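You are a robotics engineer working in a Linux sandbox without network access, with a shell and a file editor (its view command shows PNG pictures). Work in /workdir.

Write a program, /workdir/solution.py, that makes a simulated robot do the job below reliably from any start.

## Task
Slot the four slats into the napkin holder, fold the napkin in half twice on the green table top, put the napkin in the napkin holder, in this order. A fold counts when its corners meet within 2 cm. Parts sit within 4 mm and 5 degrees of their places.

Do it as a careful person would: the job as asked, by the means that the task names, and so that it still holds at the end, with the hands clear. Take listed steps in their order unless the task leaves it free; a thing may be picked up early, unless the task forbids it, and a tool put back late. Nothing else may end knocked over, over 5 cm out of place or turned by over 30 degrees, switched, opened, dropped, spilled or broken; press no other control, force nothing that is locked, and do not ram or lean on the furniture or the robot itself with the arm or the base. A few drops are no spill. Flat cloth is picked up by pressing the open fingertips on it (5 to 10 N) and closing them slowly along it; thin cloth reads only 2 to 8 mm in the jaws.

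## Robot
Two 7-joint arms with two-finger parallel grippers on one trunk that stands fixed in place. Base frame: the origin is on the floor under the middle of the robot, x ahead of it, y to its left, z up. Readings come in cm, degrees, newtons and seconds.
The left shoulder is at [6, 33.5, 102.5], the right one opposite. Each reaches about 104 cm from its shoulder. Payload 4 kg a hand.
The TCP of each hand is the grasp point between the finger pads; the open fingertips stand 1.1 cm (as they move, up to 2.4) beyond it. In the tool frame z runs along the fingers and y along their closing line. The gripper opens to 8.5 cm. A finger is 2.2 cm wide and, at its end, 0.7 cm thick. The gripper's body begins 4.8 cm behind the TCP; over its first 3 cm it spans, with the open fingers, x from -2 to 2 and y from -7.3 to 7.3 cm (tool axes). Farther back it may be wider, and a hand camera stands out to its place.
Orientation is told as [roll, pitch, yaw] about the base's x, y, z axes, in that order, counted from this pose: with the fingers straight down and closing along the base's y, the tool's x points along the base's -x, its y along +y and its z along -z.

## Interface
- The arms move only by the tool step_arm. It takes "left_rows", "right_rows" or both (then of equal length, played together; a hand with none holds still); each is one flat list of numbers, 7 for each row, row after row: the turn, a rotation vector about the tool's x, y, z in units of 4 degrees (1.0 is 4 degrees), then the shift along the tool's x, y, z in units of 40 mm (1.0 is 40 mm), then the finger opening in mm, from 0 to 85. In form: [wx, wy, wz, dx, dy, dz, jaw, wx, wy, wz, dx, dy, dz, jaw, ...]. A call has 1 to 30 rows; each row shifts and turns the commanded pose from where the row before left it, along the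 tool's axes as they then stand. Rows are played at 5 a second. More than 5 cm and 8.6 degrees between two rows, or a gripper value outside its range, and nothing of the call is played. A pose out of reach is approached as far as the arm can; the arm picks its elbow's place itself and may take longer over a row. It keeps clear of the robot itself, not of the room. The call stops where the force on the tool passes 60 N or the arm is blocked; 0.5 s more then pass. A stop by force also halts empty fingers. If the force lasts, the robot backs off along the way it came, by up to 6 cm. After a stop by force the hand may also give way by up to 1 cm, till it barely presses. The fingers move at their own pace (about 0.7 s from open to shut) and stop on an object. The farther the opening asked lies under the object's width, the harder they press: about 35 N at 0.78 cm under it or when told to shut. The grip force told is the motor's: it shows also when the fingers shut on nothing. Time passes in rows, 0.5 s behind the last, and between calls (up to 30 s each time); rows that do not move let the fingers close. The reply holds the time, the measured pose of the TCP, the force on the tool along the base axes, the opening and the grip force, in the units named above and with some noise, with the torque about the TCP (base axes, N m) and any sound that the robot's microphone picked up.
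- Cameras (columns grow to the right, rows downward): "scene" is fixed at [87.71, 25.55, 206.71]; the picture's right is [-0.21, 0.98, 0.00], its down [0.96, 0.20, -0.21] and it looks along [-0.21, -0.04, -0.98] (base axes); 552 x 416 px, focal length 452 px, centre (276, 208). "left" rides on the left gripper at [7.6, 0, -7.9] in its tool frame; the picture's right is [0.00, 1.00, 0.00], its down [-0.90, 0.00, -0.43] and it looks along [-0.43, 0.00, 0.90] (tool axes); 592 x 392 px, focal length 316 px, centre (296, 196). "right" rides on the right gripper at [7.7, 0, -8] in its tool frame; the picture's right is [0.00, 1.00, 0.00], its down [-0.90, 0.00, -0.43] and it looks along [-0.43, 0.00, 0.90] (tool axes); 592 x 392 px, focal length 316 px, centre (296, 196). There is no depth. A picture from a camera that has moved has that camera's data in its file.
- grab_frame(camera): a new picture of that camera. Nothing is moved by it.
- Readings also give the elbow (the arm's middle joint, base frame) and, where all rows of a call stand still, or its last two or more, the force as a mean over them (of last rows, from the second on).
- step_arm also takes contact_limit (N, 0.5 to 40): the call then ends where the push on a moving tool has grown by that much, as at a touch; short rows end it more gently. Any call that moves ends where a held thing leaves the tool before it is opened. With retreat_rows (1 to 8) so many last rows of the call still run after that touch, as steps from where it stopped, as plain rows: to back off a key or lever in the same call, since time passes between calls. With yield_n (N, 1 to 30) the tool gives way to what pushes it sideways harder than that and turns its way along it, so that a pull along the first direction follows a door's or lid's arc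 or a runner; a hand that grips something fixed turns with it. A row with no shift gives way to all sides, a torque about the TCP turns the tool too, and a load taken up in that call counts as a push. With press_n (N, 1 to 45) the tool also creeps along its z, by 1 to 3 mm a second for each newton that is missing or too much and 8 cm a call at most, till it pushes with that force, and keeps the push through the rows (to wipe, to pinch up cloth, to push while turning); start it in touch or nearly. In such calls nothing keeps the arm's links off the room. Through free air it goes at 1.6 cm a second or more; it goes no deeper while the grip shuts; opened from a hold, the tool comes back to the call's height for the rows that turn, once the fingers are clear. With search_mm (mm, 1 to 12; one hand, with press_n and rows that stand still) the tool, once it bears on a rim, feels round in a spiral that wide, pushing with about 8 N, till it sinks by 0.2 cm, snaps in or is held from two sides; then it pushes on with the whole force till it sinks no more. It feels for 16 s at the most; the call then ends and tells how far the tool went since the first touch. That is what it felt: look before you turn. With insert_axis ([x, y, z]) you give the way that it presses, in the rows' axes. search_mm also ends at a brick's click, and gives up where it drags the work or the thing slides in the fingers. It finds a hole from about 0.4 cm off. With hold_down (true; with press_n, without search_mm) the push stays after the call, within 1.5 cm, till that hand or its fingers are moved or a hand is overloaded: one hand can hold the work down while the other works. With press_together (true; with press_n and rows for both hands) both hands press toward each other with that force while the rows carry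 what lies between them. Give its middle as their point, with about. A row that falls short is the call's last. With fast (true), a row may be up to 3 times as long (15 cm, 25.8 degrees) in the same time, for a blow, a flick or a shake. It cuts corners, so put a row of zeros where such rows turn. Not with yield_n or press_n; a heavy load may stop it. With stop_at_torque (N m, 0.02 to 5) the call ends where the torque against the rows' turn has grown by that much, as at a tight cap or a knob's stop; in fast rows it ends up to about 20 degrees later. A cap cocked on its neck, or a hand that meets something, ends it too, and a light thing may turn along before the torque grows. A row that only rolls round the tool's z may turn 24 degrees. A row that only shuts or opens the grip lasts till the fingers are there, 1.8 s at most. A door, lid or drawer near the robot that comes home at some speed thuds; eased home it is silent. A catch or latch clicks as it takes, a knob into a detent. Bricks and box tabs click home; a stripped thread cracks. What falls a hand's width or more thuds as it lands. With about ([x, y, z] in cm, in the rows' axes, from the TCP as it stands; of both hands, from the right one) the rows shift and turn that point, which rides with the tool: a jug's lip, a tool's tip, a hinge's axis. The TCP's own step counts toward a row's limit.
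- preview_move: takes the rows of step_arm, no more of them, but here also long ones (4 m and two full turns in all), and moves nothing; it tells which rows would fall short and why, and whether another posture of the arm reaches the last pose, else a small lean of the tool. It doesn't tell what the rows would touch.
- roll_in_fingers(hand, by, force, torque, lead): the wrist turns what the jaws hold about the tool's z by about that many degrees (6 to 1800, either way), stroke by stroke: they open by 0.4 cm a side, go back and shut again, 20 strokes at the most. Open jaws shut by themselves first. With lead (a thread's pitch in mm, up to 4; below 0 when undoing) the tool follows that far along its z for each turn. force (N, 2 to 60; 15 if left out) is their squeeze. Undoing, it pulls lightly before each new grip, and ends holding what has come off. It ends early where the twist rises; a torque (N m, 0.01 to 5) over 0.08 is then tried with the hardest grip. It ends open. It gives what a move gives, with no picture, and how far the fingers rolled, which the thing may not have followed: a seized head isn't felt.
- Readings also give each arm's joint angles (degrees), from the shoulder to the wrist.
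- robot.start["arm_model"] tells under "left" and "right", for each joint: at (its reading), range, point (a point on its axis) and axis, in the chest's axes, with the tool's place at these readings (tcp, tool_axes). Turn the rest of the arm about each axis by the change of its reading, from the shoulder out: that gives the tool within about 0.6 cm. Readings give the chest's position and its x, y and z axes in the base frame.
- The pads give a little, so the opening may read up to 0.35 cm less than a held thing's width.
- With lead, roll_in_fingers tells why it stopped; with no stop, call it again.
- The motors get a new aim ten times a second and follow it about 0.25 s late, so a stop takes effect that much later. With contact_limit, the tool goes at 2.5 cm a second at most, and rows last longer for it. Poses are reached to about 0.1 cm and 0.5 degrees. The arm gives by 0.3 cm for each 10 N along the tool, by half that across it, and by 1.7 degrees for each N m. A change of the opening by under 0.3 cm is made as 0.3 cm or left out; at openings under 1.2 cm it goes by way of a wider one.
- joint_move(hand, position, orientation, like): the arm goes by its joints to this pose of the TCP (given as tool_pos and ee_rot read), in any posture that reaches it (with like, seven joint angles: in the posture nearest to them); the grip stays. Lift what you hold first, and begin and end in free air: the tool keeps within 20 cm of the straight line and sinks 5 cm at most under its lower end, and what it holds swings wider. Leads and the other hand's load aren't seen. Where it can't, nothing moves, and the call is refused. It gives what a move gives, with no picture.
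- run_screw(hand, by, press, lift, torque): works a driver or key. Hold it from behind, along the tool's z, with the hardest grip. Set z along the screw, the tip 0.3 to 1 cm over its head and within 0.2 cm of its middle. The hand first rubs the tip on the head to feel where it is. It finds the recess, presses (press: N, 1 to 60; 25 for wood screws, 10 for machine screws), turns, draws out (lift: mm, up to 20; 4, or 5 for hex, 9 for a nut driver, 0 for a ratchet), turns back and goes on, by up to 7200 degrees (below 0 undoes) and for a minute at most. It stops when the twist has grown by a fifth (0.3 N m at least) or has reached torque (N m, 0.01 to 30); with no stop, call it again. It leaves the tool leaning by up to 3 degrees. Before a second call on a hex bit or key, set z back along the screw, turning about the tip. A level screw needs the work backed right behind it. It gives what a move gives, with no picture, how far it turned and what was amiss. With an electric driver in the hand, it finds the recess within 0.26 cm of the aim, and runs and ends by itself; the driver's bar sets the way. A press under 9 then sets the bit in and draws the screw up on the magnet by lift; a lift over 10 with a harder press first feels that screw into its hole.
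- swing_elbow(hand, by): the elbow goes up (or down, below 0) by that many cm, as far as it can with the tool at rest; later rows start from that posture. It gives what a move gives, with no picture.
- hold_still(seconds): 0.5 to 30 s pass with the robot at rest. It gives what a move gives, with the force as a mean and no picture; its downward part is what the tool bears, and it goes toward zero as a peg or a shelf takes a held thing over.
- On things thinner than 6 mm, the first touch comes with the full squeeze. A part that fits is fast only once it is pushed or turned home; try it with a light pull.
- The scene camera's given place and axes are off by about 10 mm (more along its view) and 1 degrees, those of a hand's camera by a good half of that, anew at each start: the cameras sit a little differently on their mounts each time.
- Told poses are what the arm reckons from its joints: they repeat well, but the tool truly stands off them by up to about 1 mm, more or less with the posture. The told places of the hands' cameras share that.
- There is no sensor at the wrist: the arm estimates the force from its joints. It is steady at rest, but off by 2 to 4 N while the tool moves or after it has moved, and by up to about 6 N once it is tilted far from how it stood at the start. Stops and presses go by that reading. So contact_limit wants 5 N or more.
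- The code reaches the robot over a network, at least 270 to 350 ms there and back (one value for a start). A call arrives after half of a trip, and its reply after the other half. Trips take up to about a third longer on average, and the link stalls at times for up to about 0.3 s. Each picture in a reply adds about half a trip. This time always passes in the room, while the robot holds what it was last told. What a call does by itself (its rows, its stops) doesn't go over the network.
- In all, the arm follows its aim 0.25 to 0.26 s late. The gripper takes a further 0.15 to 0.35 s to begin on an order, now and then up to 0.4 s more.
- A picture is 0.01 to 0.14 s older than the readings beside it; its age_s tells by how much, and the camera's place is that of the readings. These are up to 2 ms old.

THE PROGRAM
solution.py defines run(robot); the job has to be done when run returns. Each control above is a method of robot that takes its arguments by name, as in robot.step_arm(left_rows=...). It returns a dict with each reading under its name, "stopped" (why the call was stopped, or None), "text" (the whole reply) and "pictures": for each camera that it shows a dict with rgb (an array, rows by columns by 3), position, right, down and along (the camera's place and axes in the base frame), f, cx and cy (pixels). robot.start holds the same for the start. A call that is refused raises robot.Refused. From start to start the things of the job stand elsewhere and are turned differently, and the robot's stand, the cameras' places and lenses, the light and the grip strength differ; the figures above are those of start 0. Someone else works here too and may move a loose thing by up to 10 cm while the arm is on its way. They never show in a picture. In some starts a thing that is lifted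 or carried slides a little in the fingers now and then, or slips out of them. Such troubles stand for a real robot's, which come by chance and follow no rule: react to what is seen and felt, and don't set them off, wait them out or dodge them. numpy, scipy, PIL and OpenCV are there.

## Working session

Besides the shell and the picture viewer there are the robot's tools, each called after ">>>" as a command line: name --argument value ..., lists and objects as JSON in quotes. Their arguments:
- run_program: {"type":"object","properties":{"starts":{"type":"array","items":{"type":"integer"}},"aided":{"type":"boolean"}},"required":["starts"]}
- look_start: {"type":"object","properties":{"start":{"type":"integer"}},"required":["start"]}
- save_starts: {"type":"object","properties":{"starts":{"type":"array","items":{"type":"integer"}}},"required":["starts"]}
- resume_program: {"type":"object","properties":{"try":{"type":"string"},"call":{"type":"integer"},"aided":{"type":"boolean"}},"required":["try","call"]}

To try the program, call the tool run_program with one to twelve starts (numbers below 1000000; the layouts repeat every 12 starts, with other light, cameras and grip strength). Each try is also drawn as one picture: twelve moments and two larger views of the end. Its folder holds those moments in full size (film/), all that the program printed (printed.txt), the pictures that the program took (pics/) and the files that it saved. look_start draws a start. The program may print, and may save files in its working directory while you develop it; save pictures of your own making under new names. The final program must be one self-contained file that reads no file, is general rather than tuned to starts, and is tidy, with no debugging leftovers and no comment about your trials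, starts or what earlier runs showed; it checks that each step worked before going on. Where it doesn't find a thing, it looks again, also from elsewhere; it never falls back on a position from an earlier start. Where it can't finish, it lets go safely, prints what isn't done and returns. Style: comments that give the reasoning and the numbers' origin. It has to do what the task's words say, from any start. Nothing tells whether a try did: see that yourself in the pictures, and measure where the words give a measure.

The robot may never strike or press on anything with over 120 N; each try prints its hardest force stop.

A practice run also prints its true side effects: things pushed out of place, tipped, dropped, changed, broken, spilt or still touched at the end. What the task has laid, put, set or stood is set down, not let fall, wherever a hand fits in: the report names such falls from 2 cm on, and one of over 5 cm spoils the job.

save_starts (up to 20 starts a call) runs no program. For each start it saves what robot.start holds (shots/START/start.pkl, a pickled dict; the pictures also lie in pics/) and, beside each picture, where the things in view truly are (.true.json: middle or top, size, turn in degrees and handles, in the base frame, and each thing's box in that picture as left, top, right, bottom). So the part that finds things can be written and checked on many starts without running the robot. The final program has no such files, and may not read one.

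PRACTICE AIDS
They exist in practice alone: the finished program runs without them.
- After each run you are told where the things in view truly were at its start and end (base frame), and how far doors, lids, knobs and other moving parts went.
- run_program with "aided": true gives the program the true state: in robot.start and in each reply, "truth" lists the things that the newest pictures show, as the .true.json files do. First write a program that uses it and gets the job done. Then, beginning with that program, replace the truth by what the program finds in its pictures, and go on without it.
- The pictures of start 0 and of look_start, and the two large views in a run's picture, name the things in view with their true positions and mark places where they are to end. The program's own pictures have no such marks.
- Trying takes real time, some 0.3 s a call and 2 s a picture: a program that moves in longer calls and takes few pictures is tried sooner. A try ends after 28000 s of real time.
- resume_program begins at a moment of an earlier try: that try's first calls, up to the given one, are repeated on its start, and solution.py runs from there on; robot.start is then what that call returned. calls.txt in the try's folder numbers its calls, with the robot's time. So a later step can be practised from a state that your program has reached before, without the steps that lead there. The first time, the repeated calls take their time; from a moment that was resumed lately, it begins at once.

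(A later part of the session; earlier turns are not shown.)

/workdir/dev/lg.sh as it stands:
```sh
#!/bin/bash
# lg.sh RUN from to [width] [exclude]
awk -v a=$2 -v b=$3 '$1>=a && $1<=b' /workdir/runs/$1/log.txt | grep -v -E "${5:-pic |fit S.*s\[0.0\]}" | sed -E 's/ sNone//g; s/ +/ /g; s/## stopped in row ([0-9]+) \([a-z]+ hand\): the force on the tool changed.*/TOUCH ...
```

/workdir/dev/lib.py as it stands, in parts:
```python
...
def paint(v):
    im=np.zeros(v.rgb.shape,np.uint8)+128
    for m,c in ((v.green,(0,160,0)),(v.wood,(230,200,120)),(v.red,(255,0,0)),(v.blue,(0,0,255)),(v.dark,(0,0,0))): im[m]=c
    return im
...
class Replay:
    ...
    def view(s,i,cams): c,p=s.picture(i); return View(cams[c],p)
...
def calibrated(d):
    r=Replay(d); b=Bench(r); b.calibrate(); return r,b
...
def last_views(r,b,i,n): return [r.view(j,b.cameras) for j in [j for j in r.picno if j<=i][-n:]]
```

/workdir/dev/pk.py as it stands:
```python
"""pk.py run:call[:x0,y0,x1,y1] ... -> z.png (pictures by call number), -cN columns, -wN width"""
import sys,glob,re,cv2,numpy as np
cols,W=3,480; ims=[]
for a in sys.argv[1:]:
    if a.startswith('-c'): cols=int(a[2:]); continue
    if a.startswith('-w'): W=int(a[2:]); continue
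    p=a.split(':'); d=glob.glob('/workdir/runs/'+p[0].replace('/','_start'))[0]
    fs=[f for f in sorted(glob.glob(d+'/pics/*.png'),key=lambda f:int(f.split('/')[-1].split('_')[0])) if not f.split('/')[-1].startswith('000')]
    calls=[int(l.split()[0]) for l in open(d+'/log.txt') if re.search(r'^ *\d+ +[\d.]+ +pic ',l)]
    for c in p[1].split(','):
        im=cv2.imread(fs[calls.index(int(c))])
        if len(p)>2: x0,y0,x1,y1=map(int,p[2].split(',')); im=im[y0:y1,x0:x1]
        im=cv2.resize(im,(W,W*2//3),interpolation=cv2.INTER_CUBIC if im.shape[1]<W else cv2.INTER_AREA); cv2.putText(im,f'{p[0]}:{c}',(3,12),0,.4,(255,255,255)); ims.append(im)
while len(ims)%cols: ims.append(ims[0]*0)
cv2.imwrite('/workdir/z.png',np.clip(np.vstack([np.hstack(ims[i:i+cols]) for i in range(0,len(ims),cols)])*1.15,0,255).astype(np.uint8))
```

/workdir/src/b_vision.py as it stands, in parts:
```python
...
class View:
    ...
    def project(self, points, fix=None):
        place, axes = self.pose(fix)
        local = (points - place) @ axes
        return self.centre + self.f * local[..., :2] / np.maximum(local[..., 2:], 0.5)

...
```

```bash
cd /workdir; dev/lg.sh 039_start37 225 254 330 'fit S.*s\[0.0\]'; echo; dev/lg.sh 039_start46 284 296 300 'fit S.*s\[0.0\]'; python dev/pk.py -c3 -w560 039/37:$(awk '$1>=236 && $1<=246 && / pic /{printf "%s,", $1}' runs/039_start37/log.txt | sed 's/,$//' | cut -d, -f1-3) 039/46:$(awk '$1>=282 && $1<=292 && / pic /{printf "%s,", $1}' runs/039_start46/log.txt | sed 's/,$//')
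```

```text
 225 544.6 mv 4 l[63.59,58.57,82.43][76,7,30] F[0.5,-0.7,-1.8] w1.96 j[-3,34,-62]
 226 547.0 mv 5 l[63.6,58.7,78.62][76,7,30] F[-0.7,-0.4,0.0] w1.96 j[-4,30,-63] contact_limit=9
 227 549.0 mv 3 l[63.55,58.67,78.61][76,7,30] F[-0.1,1.3,0.2] w0.88 j[-4,30,-64]
 227 549.0 < close_on G[0.17, 0.0, 1.97][0.0, 30.2, 0.0]
 228 550.9 mv 5 l[63.54,58.67,88.11][76,7,30] F[1.1,0.0,-1.7] w0.88 j[-2,41,-61]
 228 550.9 < take G[0.17, 0.0, 1.97][0.0, 30.2, 0.0]
 228 550.9 > seat left G[0.17, 0.0, 1.97][0.0, 30.2, 0.0] 1 -1
 228 550.9 > carry left G[0.17, 0.0, 1.97][0.0, 30.2, 0.0] S[64.96, 2.58, 86.01] y17.9 p-0.0 r-0.0
 229 555.3 mv 17 l[65.07,2.62,87.98][18,29,9] F[-0.1,0.1,-2.7] w0.88 j[7,39,-60]
 231 556.6 pic left na[68.2,-7.4,76.1]18.0/0 si[58.3,-10.7,77.0]108.0/0 si[78.2,-4.2,77.0]-72.0/0 si[65.1,2.6,86.0]-162.0/1 si[66.9,57.9,76.6]-104.0/0 N[[58.4,45.8,74.1],[57.7,13.6,74.1],[90.0,12.2,74.1],[90.7,44.6,74.1]] top74.1
 231 556.6 fit S[64.94, 2.59, 85.95] y17.7 p-0.0 r-0.3 s[0.7] d [0.02, 0.0, -0.1]
 231 556.6 fit S[65.08, 2.64, 86.13] y17.6 p-3.4 r-0.3 s[0.73] d [0.14, 0.0, 0.18]
 231 556.6 fit H[68.12, -7.38, 75.01] y17.92 s[0.83] d [-0.06, -0.01, 0.0]
 232 558.6 mv 3 l[64.77,2.56,84.29][18,35,12] F[1.0,-1.5,-1.2] w0.88 j[10,29,-69]
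 233 563.7 mv 19 l[64.99,2.57,79.02][18,29,9] F[-0.5,0.5,0.6] w0.88 j[7,29,-64] contact_limit=9 TOUCH19
 234 566.0 mv 3 l[64.98,2.57,79.03][18,29,9] F[0.9,-0.5,0.1] w2.41 j[7,30,-64]
 235 567.3 mv 2 l[64.99,2.53,83.02][18,29,9] F[0.3,-0.1,-3.0] w2.41 j[7,34,-62]
 236 568.9 mv 3 l[64.98,2.55,89.03][18,29,9] F[-0.2,0.2,-2.0] w6.01 j[8,41,-60]
 236 568.9 < handle left
 236 568.9 > inspect_holder left
 237 570.7 mv 4 l[64.67,-8.07,100.5][12,25,5] F[0.7,-0.3,-0.9] w8.48 j[4,71,-52]
 239 572.1 pic left na[68.2,-7.4,76.1]18.0/0 si[58.3,-10.7,77.0]108.0/0 si[78.1,-4.2,77.0]-72.0/0 si[65.0,2.5,77.0]-162.0/0 si[66.9,57.9,76.6]-104.0/0 N[[58.4,45.8,74.1],[57.7,13.6,74.1],[90.0,12.2,74.1],[90.7,44.6,74.1]] top74.1
 239 572.1 fit H[68.14, -7.4, 75.01] y18.17 s[0.94] d [-0.04, -0.03, 0.0]
 239 572.1 fit S[78.07, -4.14, 77.01] y108.2 p0.0 r0.0 s[0.91] d [-0.0, 0.0, -0.0]
 239 572.1 fit S[64.89, 2.53, 77.01] y-161.8 p0.0 r0.0 s[0.9] d [0.0, 0.0, -0.0]
 239 572.1 fit S[58.22, -10.66, 77.01] y-71.8 p0.0 r0.0 s[0.88] d [0.0, 0.0, -0.0]
 239 572.1 fit H[68.15, -7.43, 75.01] y18.18 s[0.95] d [-0.0, -0.03, 0.0]
 239 572.1 < inspect_holder view
 240 572.1 pic scene na[68.2,-7.4,76.1]18.0/0 si[58.3,-10.7,77.0]108.0/0 si[78.1,-4.2,77.0]-72.0/0 si[65.0,2.5,77.0]-162.0/0 si[66.9,57.9,76.6]-104.0/0 N[[58.4,45.8,74.1],[57.7,13.6,74.1],[90.0,12.2,74.1],[90.7,44.6,74.1]] top74.1
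 240 572.1 > loose_spots [view, view]
 240 572.1 < loose_spots []
 241 578.6 mv 18 l[39.11,55.41,99.62][50,0,0] F[1.4,0.4,0.5] w8.48 j[-11,68,-3]
 242 578.6 pic scene na[68.2,-7.4,76.1]18.0/0 si[58.3,-10.7,77.0]108.0/0 si[78.1,-4.2,77.0]-72.0/0 si[65.0,2.5,77.0]-162.0/0 si[66.9,57.9,76.6]-104.0/0 N[[58.4,45.8,74.1],[57.7,13.6,74.1],[90.0,12.2,74.1],[90.7,44.6,74.1]] top74.1 sl[62.0,59.1,74.9]-104.0/0
 242 578.6 > loose_spots [view]
 242 578.6 < loose_spots []
 243 578.6 pic scene na[68.2,-7.4,76.1]18.0/0 si[58.3,-10.7,77.0]108.0/0 si[78.1,-4.2,77.0]-72.0/0 si[65.0,2.5,77.0]-162.0/0 si[66.9,57.9,76.6]-104.0/0 N[[58.4,45.8,74.1],[57.7,13.6,74.1],[90.0,12.2,74.1],[90.7,44.6,74.1]] top74.1 sl[62.0,59.1,74.9]-104.0/0
 243 578.6 > loose_spots [view]
 243 578.6 < loose_spots []
 244 578.6 pic scene na[68.2,-7.4,76.1]18.0/0 si[58.3,-10.7,77.0]108.0/0 si[78.1,-4.2,77.0]-72.0/0 si[65.0,2.5,77.0]-162.0/0 si[66.9,57.9,76.6]-104.0/0 N[[58.4,45.8,74.1],[57.7,13.6,74.1],[90.0,12.2,74.1],[90.7,44.6,74.1]] top74.1 sl[62.0,59.1,74.9]-104.0/0
 244 578.6 > loose_spots [view]
 244 578.6 < loose_spots []
 244 578.6 !! Mishap a slat is missing [run:1621, str, run:867, next_slat:901]
 244 578.6 > let_go
 244 578.6 > inspect_holder None
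 245 584.7 mv 15 r[65.96,-4.65,100.47][-52,16,-20] F[0.8,1.1,-0.6] w8.48 j[-3,88,-78]
 247 586.1 pic right na[68.2,-7.4,76.1]18.0/0 si[58.3,-10.7,77.0]108.0/0 si[78.1,-4.2,77.0]-72.0/0 si[65.0,2.5,77.0]-162.0/0 si[66.9,57.9,76.6]-104.0/0 N[[58.4,45.8,74.1],[57.7,13.6,74.1],[90.0,12.2,74.1],[90.7,44.6,74.1]] top74.1 sl[62.0,59.1,74.9]-104.0/0
 247 586.1 fit H[68.13, -7.59, 75.01] y18.05 s[0.85] d [-0.07, -0.14, 0.0]
 247 586.1 fit S[78.06, -4.35, 77.01] y108.0 p0.0 r0.0 s[0.91] d [0.0, 0.0, -0.0]
 247 586.1 fit S[64.89, 2.35, 77.01] y-162.0 p0.0 r0.0 s[0.82] d [-0.0, -0.01, 0.0]
 247 586.1 fit S[58.18, -10.83, 77.01] y-72.0 p0.0 r0.0 s[0.88] d [-0.01, -0.01, -0.0]
 247 586.1 fit H[68.13, -7.59, 75.01] y18.05 s[0.87] d [0.0, -0.0, 0.0]
 247 586.1 < inspect_holder view
 248 586.1 pic scene na[68.2,-7.4,76.1]18.0/0 si[58.3,-10.7,77.0]108.0/0 si[78.1,-4.2,77.0]-72.0/0 si[65.0,2.5,77.0]-162.0/0 si[66.9,57.9,76.6]-104.0/0 N[[58.4,45.8,74.1],[57.7,13.6,74.1],[90.0,12.2,74.1],[90.7,44.6,74.1]] top74.1 sl[62.0,59.1,74.9]-104.0/0
 248 586.1 > loose_spots [view, view]
 248 586.1 < loose_spots []
 249 592.1 mv 15 r[38.91,-55.29,99.47][-50,0,0] F[0.4,-0.8,2.1] w8.48 j[-13,68,-2]
 250 592.1 pic scene na[68.2,-7.4,76.1]18.0/0 si[58.3,-10.7,77.0]108.0/0 si[78.1,-4.2,77.0]-72.0/0 si[65.0,2.5,77.0]-162.0/0 si[66.9,57.9,76.6]-104.0/0 N[[58.4,45.8,74.1],[57.7,13.6,74.1],[90.0,12.2,74.1],[90.7,44.6,74.1]] top74.1 sl[62.0,59.1,74.9]-104.0/0
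 250 592.1 > loose_spots [view]
 250 592.1 < loose_spots []
 251 592.1 pic scene na[68.2,-7.4,76.1]18.0/0 si[58.3,-10.7,77.0]108.0/0 si[78.1,-4.2,77.0]-72.0/0 si[65.0,2.5,77.0]-162.0/0 si[66.9,57.9,76.6]-104.0/0 N[[58.4,45.8,74.1],[57.7,13.6,74.1],[90.0,12.2,74.1],[90.7,44.6,74.1]] top74.1 sl[62.0,59.1,74.9]-104.0/0
 251 592.1 > loose_spots [view]
 251 592.1 < loose_spots []
 252 592.1 pic scene na[68.2,-7.4,76.1]18.0/0 si[58.3,-10.7,77.0]108.0/0 si[78.1,-4.2,77.0]-72.0/0 si[65.0,2.5,77.0]-162.0/0 si[66.9,57.9,76.6]-104.0/0 N[[58.4,45.8,74.1],[57.7,13.6,74.1],[90.0,12.2,74.1],[90.7,44.6,74.1]] top74.1 sl[62.0,59.1,74.9]-104.0/0
 252 592.1 > loose_spots [view]
 252 592.1 < loose_spots []
 252 592.1 !! Mishap a slat is missing [run:1621, str, run:867, next_slat:901]
 252 592.1 > let_go
 252 592.1 > inspect_holder None
 253 598.6 mv 15 r[65.72,-4.82,100.55][-52,16,-20] F[0.3,-0.2,-0.2] w8.48 j[-3,87,-78]

 284 616.3 mv 13 l[72.68,52.01,96.73][78,5,25] F[0.7,0.0,1.6] w8.52 j[13,75,-72]
 286 617.6 pic left na[71.1,-7.1,76.1]71.0/0 si[61.3,-3.7,77.0]71.0/0 si[74.5,2.8,77.0]-19.0/180 si[67.7,-16.9,77.0]161.0/0 si[73.1,55.6,74.4]-117.0/90 N[[57.3,40.1,74.1],[56.6,7.9,74.1],[88.9,6.6,74.1],[89.5,38.9,74.1]] top74.1 sl[65.0,59.2,74.9]-117.0/0
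 286 617.6 > find_slats [view, view, view] [73.4, 55.4, 76.04] 74.04 [S[74.41, 2.81, 77.04] y160.9 p0.0 r0.0, S[61.11, -3.64, 77.04] y-109.1 p0.0 r0.0, S[67.57, -16.94, 77.04] y-19.1 p0.0 r0.0]
 286 617.6 < find_slats [S[73.06, 55.63, 74.44] y-117.2 p0.7 r90.0 s[0.96, 0.69, 0.99]] cpu1.4
 286 617.6 > handle [S[73.06, 55.63, 74.44] y-117.2 p0.7 r90.0 s[0.96, 0.69, 0.99]]
 287 617.6 pic scene na[71.1,-7.1,76.1]71.0/0 si[61.3,-3.7,77.0]71.0/0 si[74.5,2.8,77.0]-19.0/180 si[67.7,-16.9,77.0]161.0/0 si[73.1,55.6,74.4]-117.0/90 N[[57.3,40.1,74.1],[56.6,7.9,74.1],[88.9,6.6,74.1],[89.5,38.9,74.1]] top74.1 sl[65.0,59.2,74.9]-117.0/0
 287 617.6 > turn_up left G[5.5, 2.01, 0.0][0.0, 0.0, -90.0] S[73.06, 55.63, 74.44] y-117.2 p0.7 r90.0 5.60 [S[55.6, 13.23, 76.04] y90.0 p0.0 r0.0, S[55.6, 13.23, 76.04] y-90.0 p-0.0 r-0.0, S[55.63, 15.73, 76.04] y90.0 p0.0 r0.0, S[55.63, 15.73, 76.04] y-90.0 p-0.0 r-0.0, S[55.66, 18.23, 76.04] y90.
 287 617.6 > take left G[5.5, 2.01, 0.0][0.0, 0.0, -90.0] S[73.06, 55.63, 74.44] y-117.2 p0.7 r90.0 5.60
 287 617.6 > close_on left G[5.5, 2.01, 0.0][0.0, 0.0, -90.0] S[73.06, 55.63, 74.44] y-117.2 p0.7 r90.0 5.60 [0.40, 0.20, 0.15, 1, 1, 1]
 288 627.9 mv 28 l[70.61,50.76,83.09][-117,0,0] F[0.5,0.6,-0.4] w6.53 j[30,78,121]
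 290 629.1 pic left na[71.1,-7.1,76.1]71.0/0 si[61.3,-3.7,77.0]71.0/0 si[74.5,2.8,77.0]-19.0/180 si[67.7,-16.9,77.0]161.0/0 si[73.1,55.6,74.4]-117.0/90 N[[57.3,40.1,74.1],[56.6,7.9,74.1],[88.9,6.6,74.1],[89.5,38.9,74.1]] top74.1 sl[65.0,59.2,74.9]-117.0/0
 290 629.1 fit S[73.12, 55.61, 74.44] y-117.4 p0.3 r90.0 s[0.91] d [-0.01, -0.01, -0.06]
 291 631.2 mv 4 l[70.6,50.79,80.2][-117,0,0] F[-1.5,0.4,1.5] w5.64 j[30,73,120]
 292 633.6 mv 5 l[70.6,50.69,77.73][-117,0,0] F[0.5,-0.7,1.0] w5.64 j[30,72,120] contact_limit=9 TOUCH5
 292 633.6 !! Mishap the fingers met something [handle:988, turn_up:1156, take:1041, close_on:1024]
 292 633.6 > let_go
 293 635.6 mv 5 l[70.57,50.78,85.95][-117,0,0] F[0.5,-0.4,-1.5] w5.64 j[28,81,122]
 294 640.6 mv 21 l[38.96,55.49,99.45][50,0,0] F[1.1,0.1,-0.9] w8.52 j[-1,66,-15]
 294 640.6 > inspect_holder None
 295 644.6 mv 15 r[68.21,-4.91,100.6][-38,20,-16] F[-2.3,-1.7,0.3] w8.48 j[7,78,-68]
```

View /workdir/z.png

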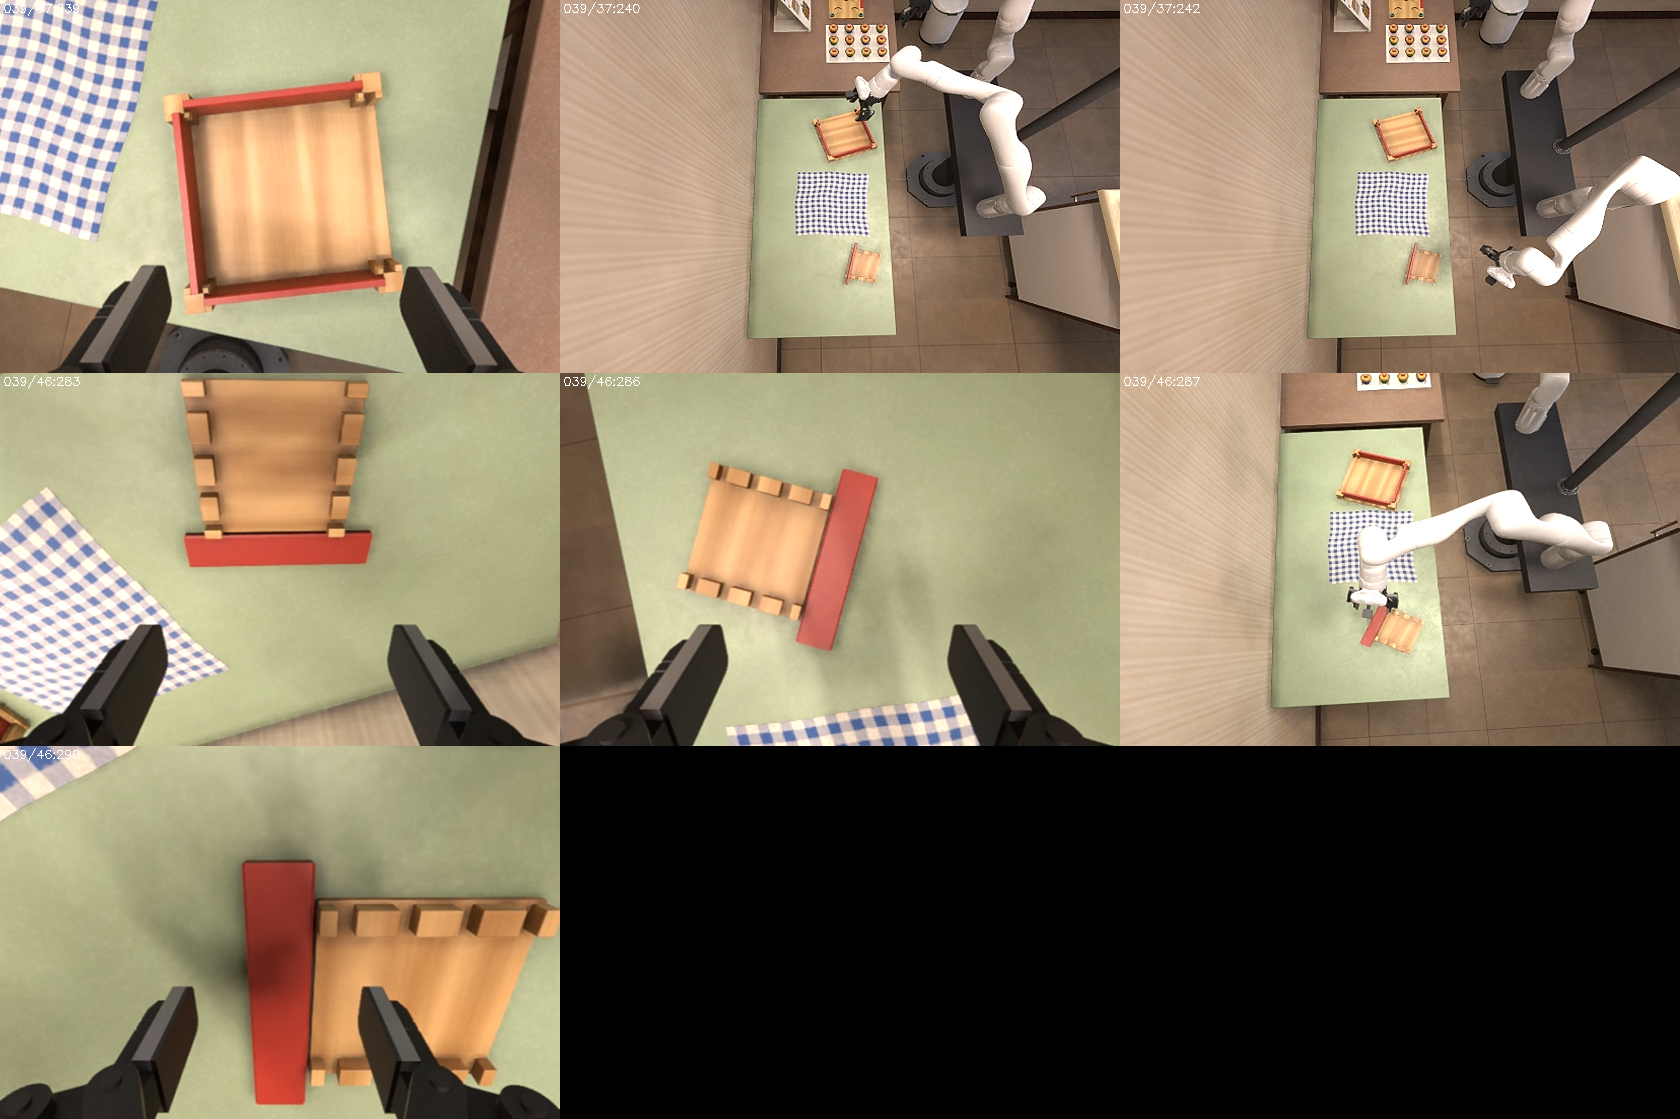

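```bash
cd /workdir; export OMP_NUM_THREADS=1 OPENBLAS_NUM_THREADS=1; cat > /tmp/v.py <<'EOF'
exec(open('/workdir/dev/lib.py').read())
r,b=calibrated('039_start37'); v=r.view(242,b.cameras)
p=v.project(np.array([64,58,76.])).astype(int); sl=np.s_[p[1]-40:p[1]+40,p[0]-50:p[0]+50]
a=np.hstack([v.rgb[sl].astype(np.uint8),paint(v)[sl]]); a=cv2.resize(a,None,fx=6,fy=6,interpolation=cv2.INTER_NEAREST)
r,b=calibrated('039_start46'); vs=last_views(r,b,286,3)
c=np.hstack([cv2.resize(paint(v),(400,265),interpolation=cv2.INTER_NEAREST) for v in vs])
r,b=calibrated('038_start24'); vs=last_views(r,b,71,3)
d=np.hstack([cv2.resize(paint(v),(400,265),interpolation=cv2.INTER_NEAREST) for v in vs])
cv2.imwrite('/workdir/z.png',np.vstack([a,c,d])[...,::-1])
EOF
python /tmp/v.py; dev/lg.sh 039_start39 77 84 260 'fit S.*s\[0.0\]'; dev/lg.sh 039_start39 168 174 260 'fit S.*s\[0.0\]';  dev/lg.sh 039_start39 264 270 260 'fit S.*s\[0.0\]'
```

```text
 77 178.6 mv 5 l[65.94,57.63,88.24][57,17,26] F[-2.3,2.5,0.7] w0.88 j[9,30,-50]
 77 178.6 < take G[0.17, -0.0, 1.99][0.0, 29.8, 0.0]
 77 178.6 > seat left G[0.17, -0.0, 1.99][0.0, 29.8, 0.0] 2 1
 77 178.6 > carry left G[0.17, -0.0, 1.99][0.0, 29.8, 0.0] S[63.65, -3.29, 86.05] y-117.5 p0.0 r0.0
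 78 185.6 mv 30 l[64.03,9.33,90.41][-81,-7,-15] F[1.0,-2.0,-0.6] w0.88 j[8,78,57]
 79 188.3 mv 8 l[63.51,-3.59,87.93][-118,-14,-26] F[2.1,-3.2,-1.7] w0.88 j[9,81,89]
 81 189.6 pic left na[73.1,-8.3,76.1]152.0/0 si[60.9,45.5,74.5]152.0/90 si[62.5,-5.4,86.1]63.0/1 si[70.0,57.6,76.6]-123.0/0 si[72.8,55.8,76.6]-122.0/0 N[[53.8,41.9,74.1],[53.6,9.5,74.1],[85.9,8.6,74.1],[86.2,41.0,74.1]] top74.1
 81 189.6 fit S[63.55, -3.47, 86.02] y-117.4 p-0.1 r-0.0 s[0.65] d [0.0, -0.02, 0.02]
 81 189.6 fit S[63.53, -3.5, 86.4] y-117.3 p-4.6 r-0.0 s[0.7] d [0.04, -0.01, 0.38]
 81 189.6 fit H[72.91, -8.16, 75.05] y-27.51 s[0.51] d [0.01, -0.04, 0.0]
 82 191.6 mv 3 l[63.65,-3.26,84.12][-118,-17,-33] F[1.4,-4.3,-2.3] w0.88 j[6,78,94]
 83 195.6 mv 19 l[63.76,-3.37,81.07][-118,-14,-26] F[0.7,-3.6,-0.9] w0.88 j[9,74,92] contact_limit=9 TOUCH16
 83 195.6 !! Mishap the slat does not go in [run:867, next_slat:897, handle:979, seat:1101]
 83 195.6 > let_go
 84 197.1 mv 3 l[63.69,-3.34,86.03][-118,-14,-26] F[2.2,-1.3,-2.5] w0.88 j[8,79,90]
 168 385.6 mv 5 l[68.19,54.65,88.16][57,17,26] F[-2.5,3.8,0.0] w0.88 j[24,35,-65]
 168 385.6 < take G[0.19, 0.0, 2.02][0.0, 29.7, 0.0]
 168 385.6 > seat left G[0.19, 0.0, 2.02][0.0, 29.7, 0.0] 3 1
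 168 385.6 > carry left G[0.19, 0.0, 2.02][0.0, 29.7, 0.0] S[68.12, -17.34, 86.05] y-27.5 p0.0 r0.0
 169 391.0 mv 22 l[68.53,-17.43,88.02][-27,27,-14] F[-2.4,-0.6,0.4] w0.88 j[32,45,-31]
 171 392.3 pic left na[73.0,-8.1,76.1]152.0/0 si[60.9,45.5,74.5]152.0/90 si[63.7,-3.3,77.0]62.0/0 si[71.5,-18.9,85.9]153.0/1 si[72.8,55.8,76.6]-122.0/0 N[[53.8,41.9,74.1],[53.8,9.8,74.1],[85.8,8.7,74.1],[86.2,41.0,74.1]] top74.2
 171 392.3 fit S[68.47, -17.38, 85.86] y-27.1 p0.2 r-0.0 s[0.69] d [-0.0, -0.0, -0.09]
 171 392.3 fit S[68.47, -17.38, 85.86] y-27.1 p-1.6 r-0.0 s[0.71] d [0.0, -0.0, -0.01]
 171 392.3 fit H[72.92, -8.09, 75.05] y-27.53 s[0.92] d [-0.02, -0.03, 0.0]
 172 394.3 mv 3 l[68.03,-17.28,84.35][-28,33,-17] F[-2.2,1.2,3.9] w0.88 j[38,26,-42]
 173 398.9 mv 19 l[68.13,-17.45,80.39][-27,27,-14] F[-1.9,2.9,4.3] w0.88 j[34,35,-35] contact_limit=9 TOUCH19
 173 398.9 !! Mishap the slat does not go in [run:867, next_slat:897, handle:979, seat:1101]
 173 398.9 > let_go
 174 400.5 mv 3 l[68.09,-17.38,85.93][-28,26,-14] F[-2.0,1.7,1.4] w0.88 j[32,43,-32]
 264 602.3 mv 5 l[71.35,53.39,88.13][57,16,25] F[-2.6,4.1,-0.1] w0.88 j[40,45,-75]
 264 602.3 < take G[0.23, -0.0, 1.98][0.0, 29.5, 0.0]
 264 602.3 > seat left G[0.23, -0.0, 1.98][0.0, 29.5, 0.0] 3 1
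 264 602.3 > carry left G[0.23, -0.0, 1.98][0.0, 29.5, 0.0] S[67.96, -17.23, 86.05] y-27.6 p0.0 r0.0
 265 607.3 mv 21 l[68.34,-17.41,87.9][-28,26,-14] F[-1.7,1.7,1.1] w0.88 j[47,49,-37]
 267 608.7 pic left na[72.9,-8.1,76.1]152.0/0 si[60.9,45.5,74.5]152.0/90 si[63.7,-3.3,77.0]62.0/0 si[82.2,-12.8,77.0]-117.0/0 si[70.8,-18.6,86.1]152.0/0 N[[53.8,41.9,74.1],[54.0,9.6,74.1],[85.4,8.8,74.1],[86.1,41.0,74.1]] top74.5
 267 608.7 fit S[68.24, -17.36, 85.85] y-27.5 p0.0 r0.1 s[0.68] d [0.0, -0.01, -0.0]
 267 608.7 fit S[68.24, -17.36, 85.82] y-27.5 p0.3 r0.1 s[0.68] d [0.0, -0.0, -0.03]
 267 608.7 fit H[72.83, -8.06, 75.05] y-27.58 s[0.86] d [0.07, -0.07, 0.0]
 268 610.8 mv 3 l[67.88,-17.34,84.19][-27,32,-17] F[-3.0,-0.2,1.8] w0.88 j[56,33,-52]
 269 615.4 mv 19 l[68.24,-17.38,80.19][-28,27,-14] F[-1.8,-0.2,2.0] w0.88 j[51,39,-43] contact_limit=9 TOUCH19
 269 615.4 !! Mishap the slat does not go in [run:867, next_slat:897, handle:979, seat:1101]
 269 615.4 > let_go
 270 617.0 mv 3 l[68.26,-17.33,85.95][-28,27,-14] F[-2.4,-0.4,1.4] w0.88 j[48,46,-38]
```

View /workdir/z.png

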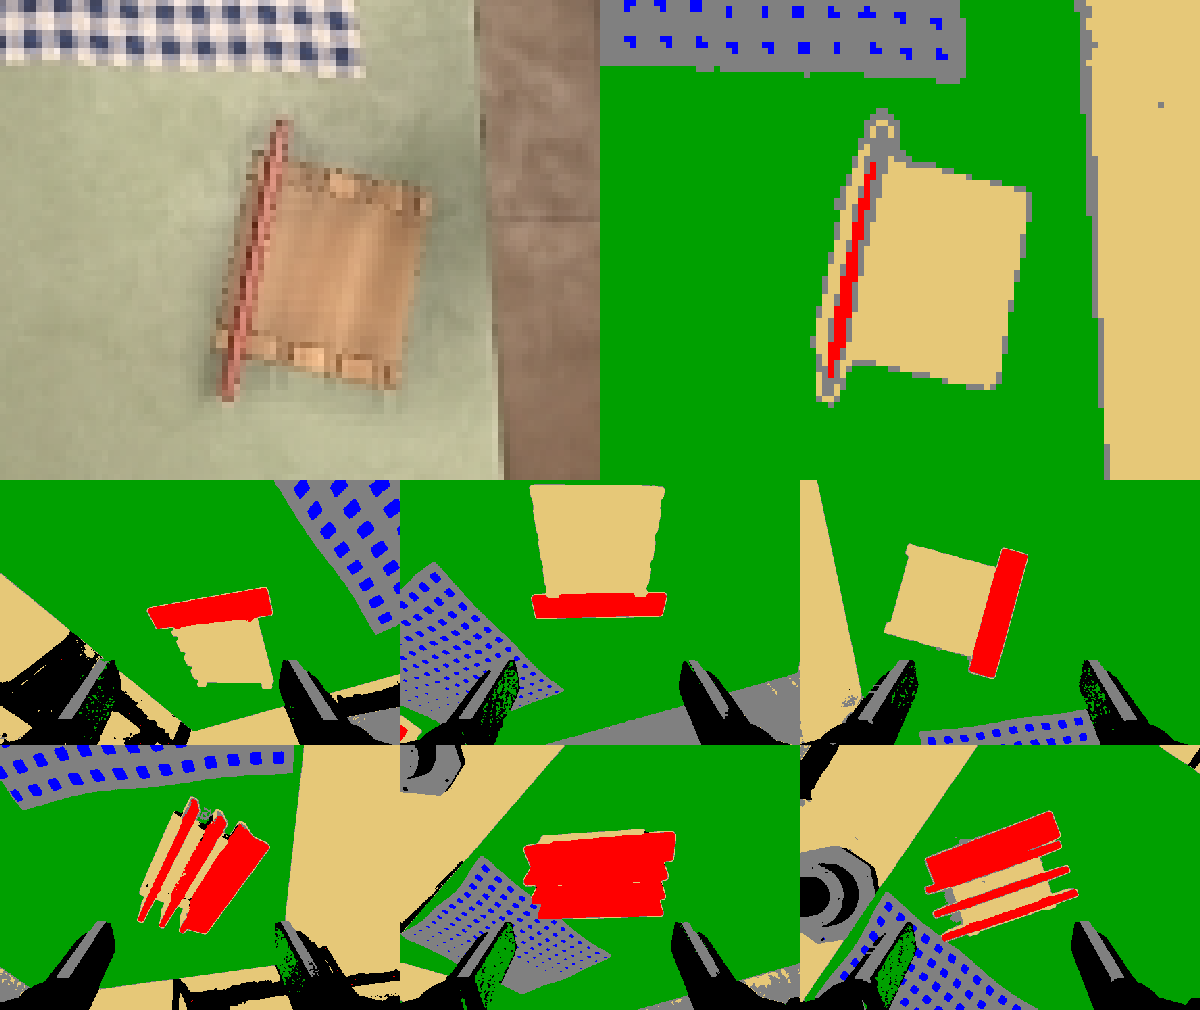

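```bash
cd /workdir; python dev/pk.py -c3 -w500 039/39:81,171,267,$(awk '$1>=139 && $1<=143 && / pic /{printf "%s,", $1}' runs/039_start39/log.txt | cut -d, -f1) 038/30:$(awk '$1>=208 && $1<=215 && / pic /{printf "%s,", $1}' runs/038_start30/log.txt | awk -F, '{print $(NF-1)}') 038/33:86;  dev/lg.sh 038_start30 208 216 260 'fit S.*s\[0.0\]'
```

```text
 208 450.8 mv 5 r[66.72,11.01,77.68][31,21,12] F[-0.2,1.0,4.3] w2.0 j[-8,32,-2] contact_limit=9
 209 452.8 mv 3 r[66.67,10.98,77.74][31,20,12] F[-0.4,2.1,1.5] w0.88 j[-7,33,-2]
 209 452.8 < close_on G[0.83, 0.0, 1.89][0.0, 23.7, 0.0]
 210 454.9 mv 6 r[66.69,10.91,87.91][31,20,12] F[0.1,0.6,0.2] w0.88 j[-6,44,-2]
 210 454.9 < take G[0.83, 0.0, 1.89][0.0, 23.7, 0.0]
 210 454.9 > seat right G[0.83, 0.0, 1.89][0.0, 23.7, 0.0] 3 1
 210 454.9 > carry right G[0.83, 0.0, 1.89][0.0, 23.7, 0.0] S[76.01, -17.53, 86.02] y28.2 p0.0 r0.0
 211 457.7 mv 10 r[76.72,-17.12,87.88][28,21,11] F[-0.3,1.0,-0.1] w0.88 j[-11,42,26]
 213 459.0 pic right na[70.9,-8.3,76.1]118.0/0 si[61.8,-13.2,77.0]118.0/180 si[80.2,-3.4,77.0]118.0/0 si[66.0,0.9,77.0]-152.0/0 si[75.9,-17.5,85.4]-152.0/6 N[[53.8,41.8,74.1],[53.5,9.4,74.1],[85.8,8.5,74.1],[86.1,40.8,74.1]] top74.1 sl[63.6,54.5,74.9]-71.0/0
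 213 459.0 fit S[75.95, -17.59, 86.03] y28.1 p0.2 r-0.0 s[0.68] d [-0.21, -0.01, 0.02]
 213 459.0 fit S[75.97, -17.57, 85.59] y28.2 p4.9 r-0.0 s[0.69] d [0.03, 0.0, -0.44]
 213 459.0 fit H[70.99, -8.35, 75.02] y28.26 s[0.98] d [-0.07, 0.01, 0.0]
 214 461.0 mv 3 r[76.59,-17.18,84.09][28,27,14] F[-1.5,0.6,1.5] w0.88 j[-14,25,31]
 215 464.9 mv 19 r[76.67,-17.16,81.21][28,21,11] F[-1.4,2.5,2.3] w0.92 j[-12,34,28] contact_limit=9 TOUCH16
 215 464.9 !! Mishap the slat does not go in [run:844, next_slat:873, handle:956, seat:1069]
 215 464.9 > let_go
 216 466.3 mv 3 r[76.73,-17.08,85.97][28,21,11] F[-0.4,-0.5,-2.3] w0.92 j[-11,41,26]
```

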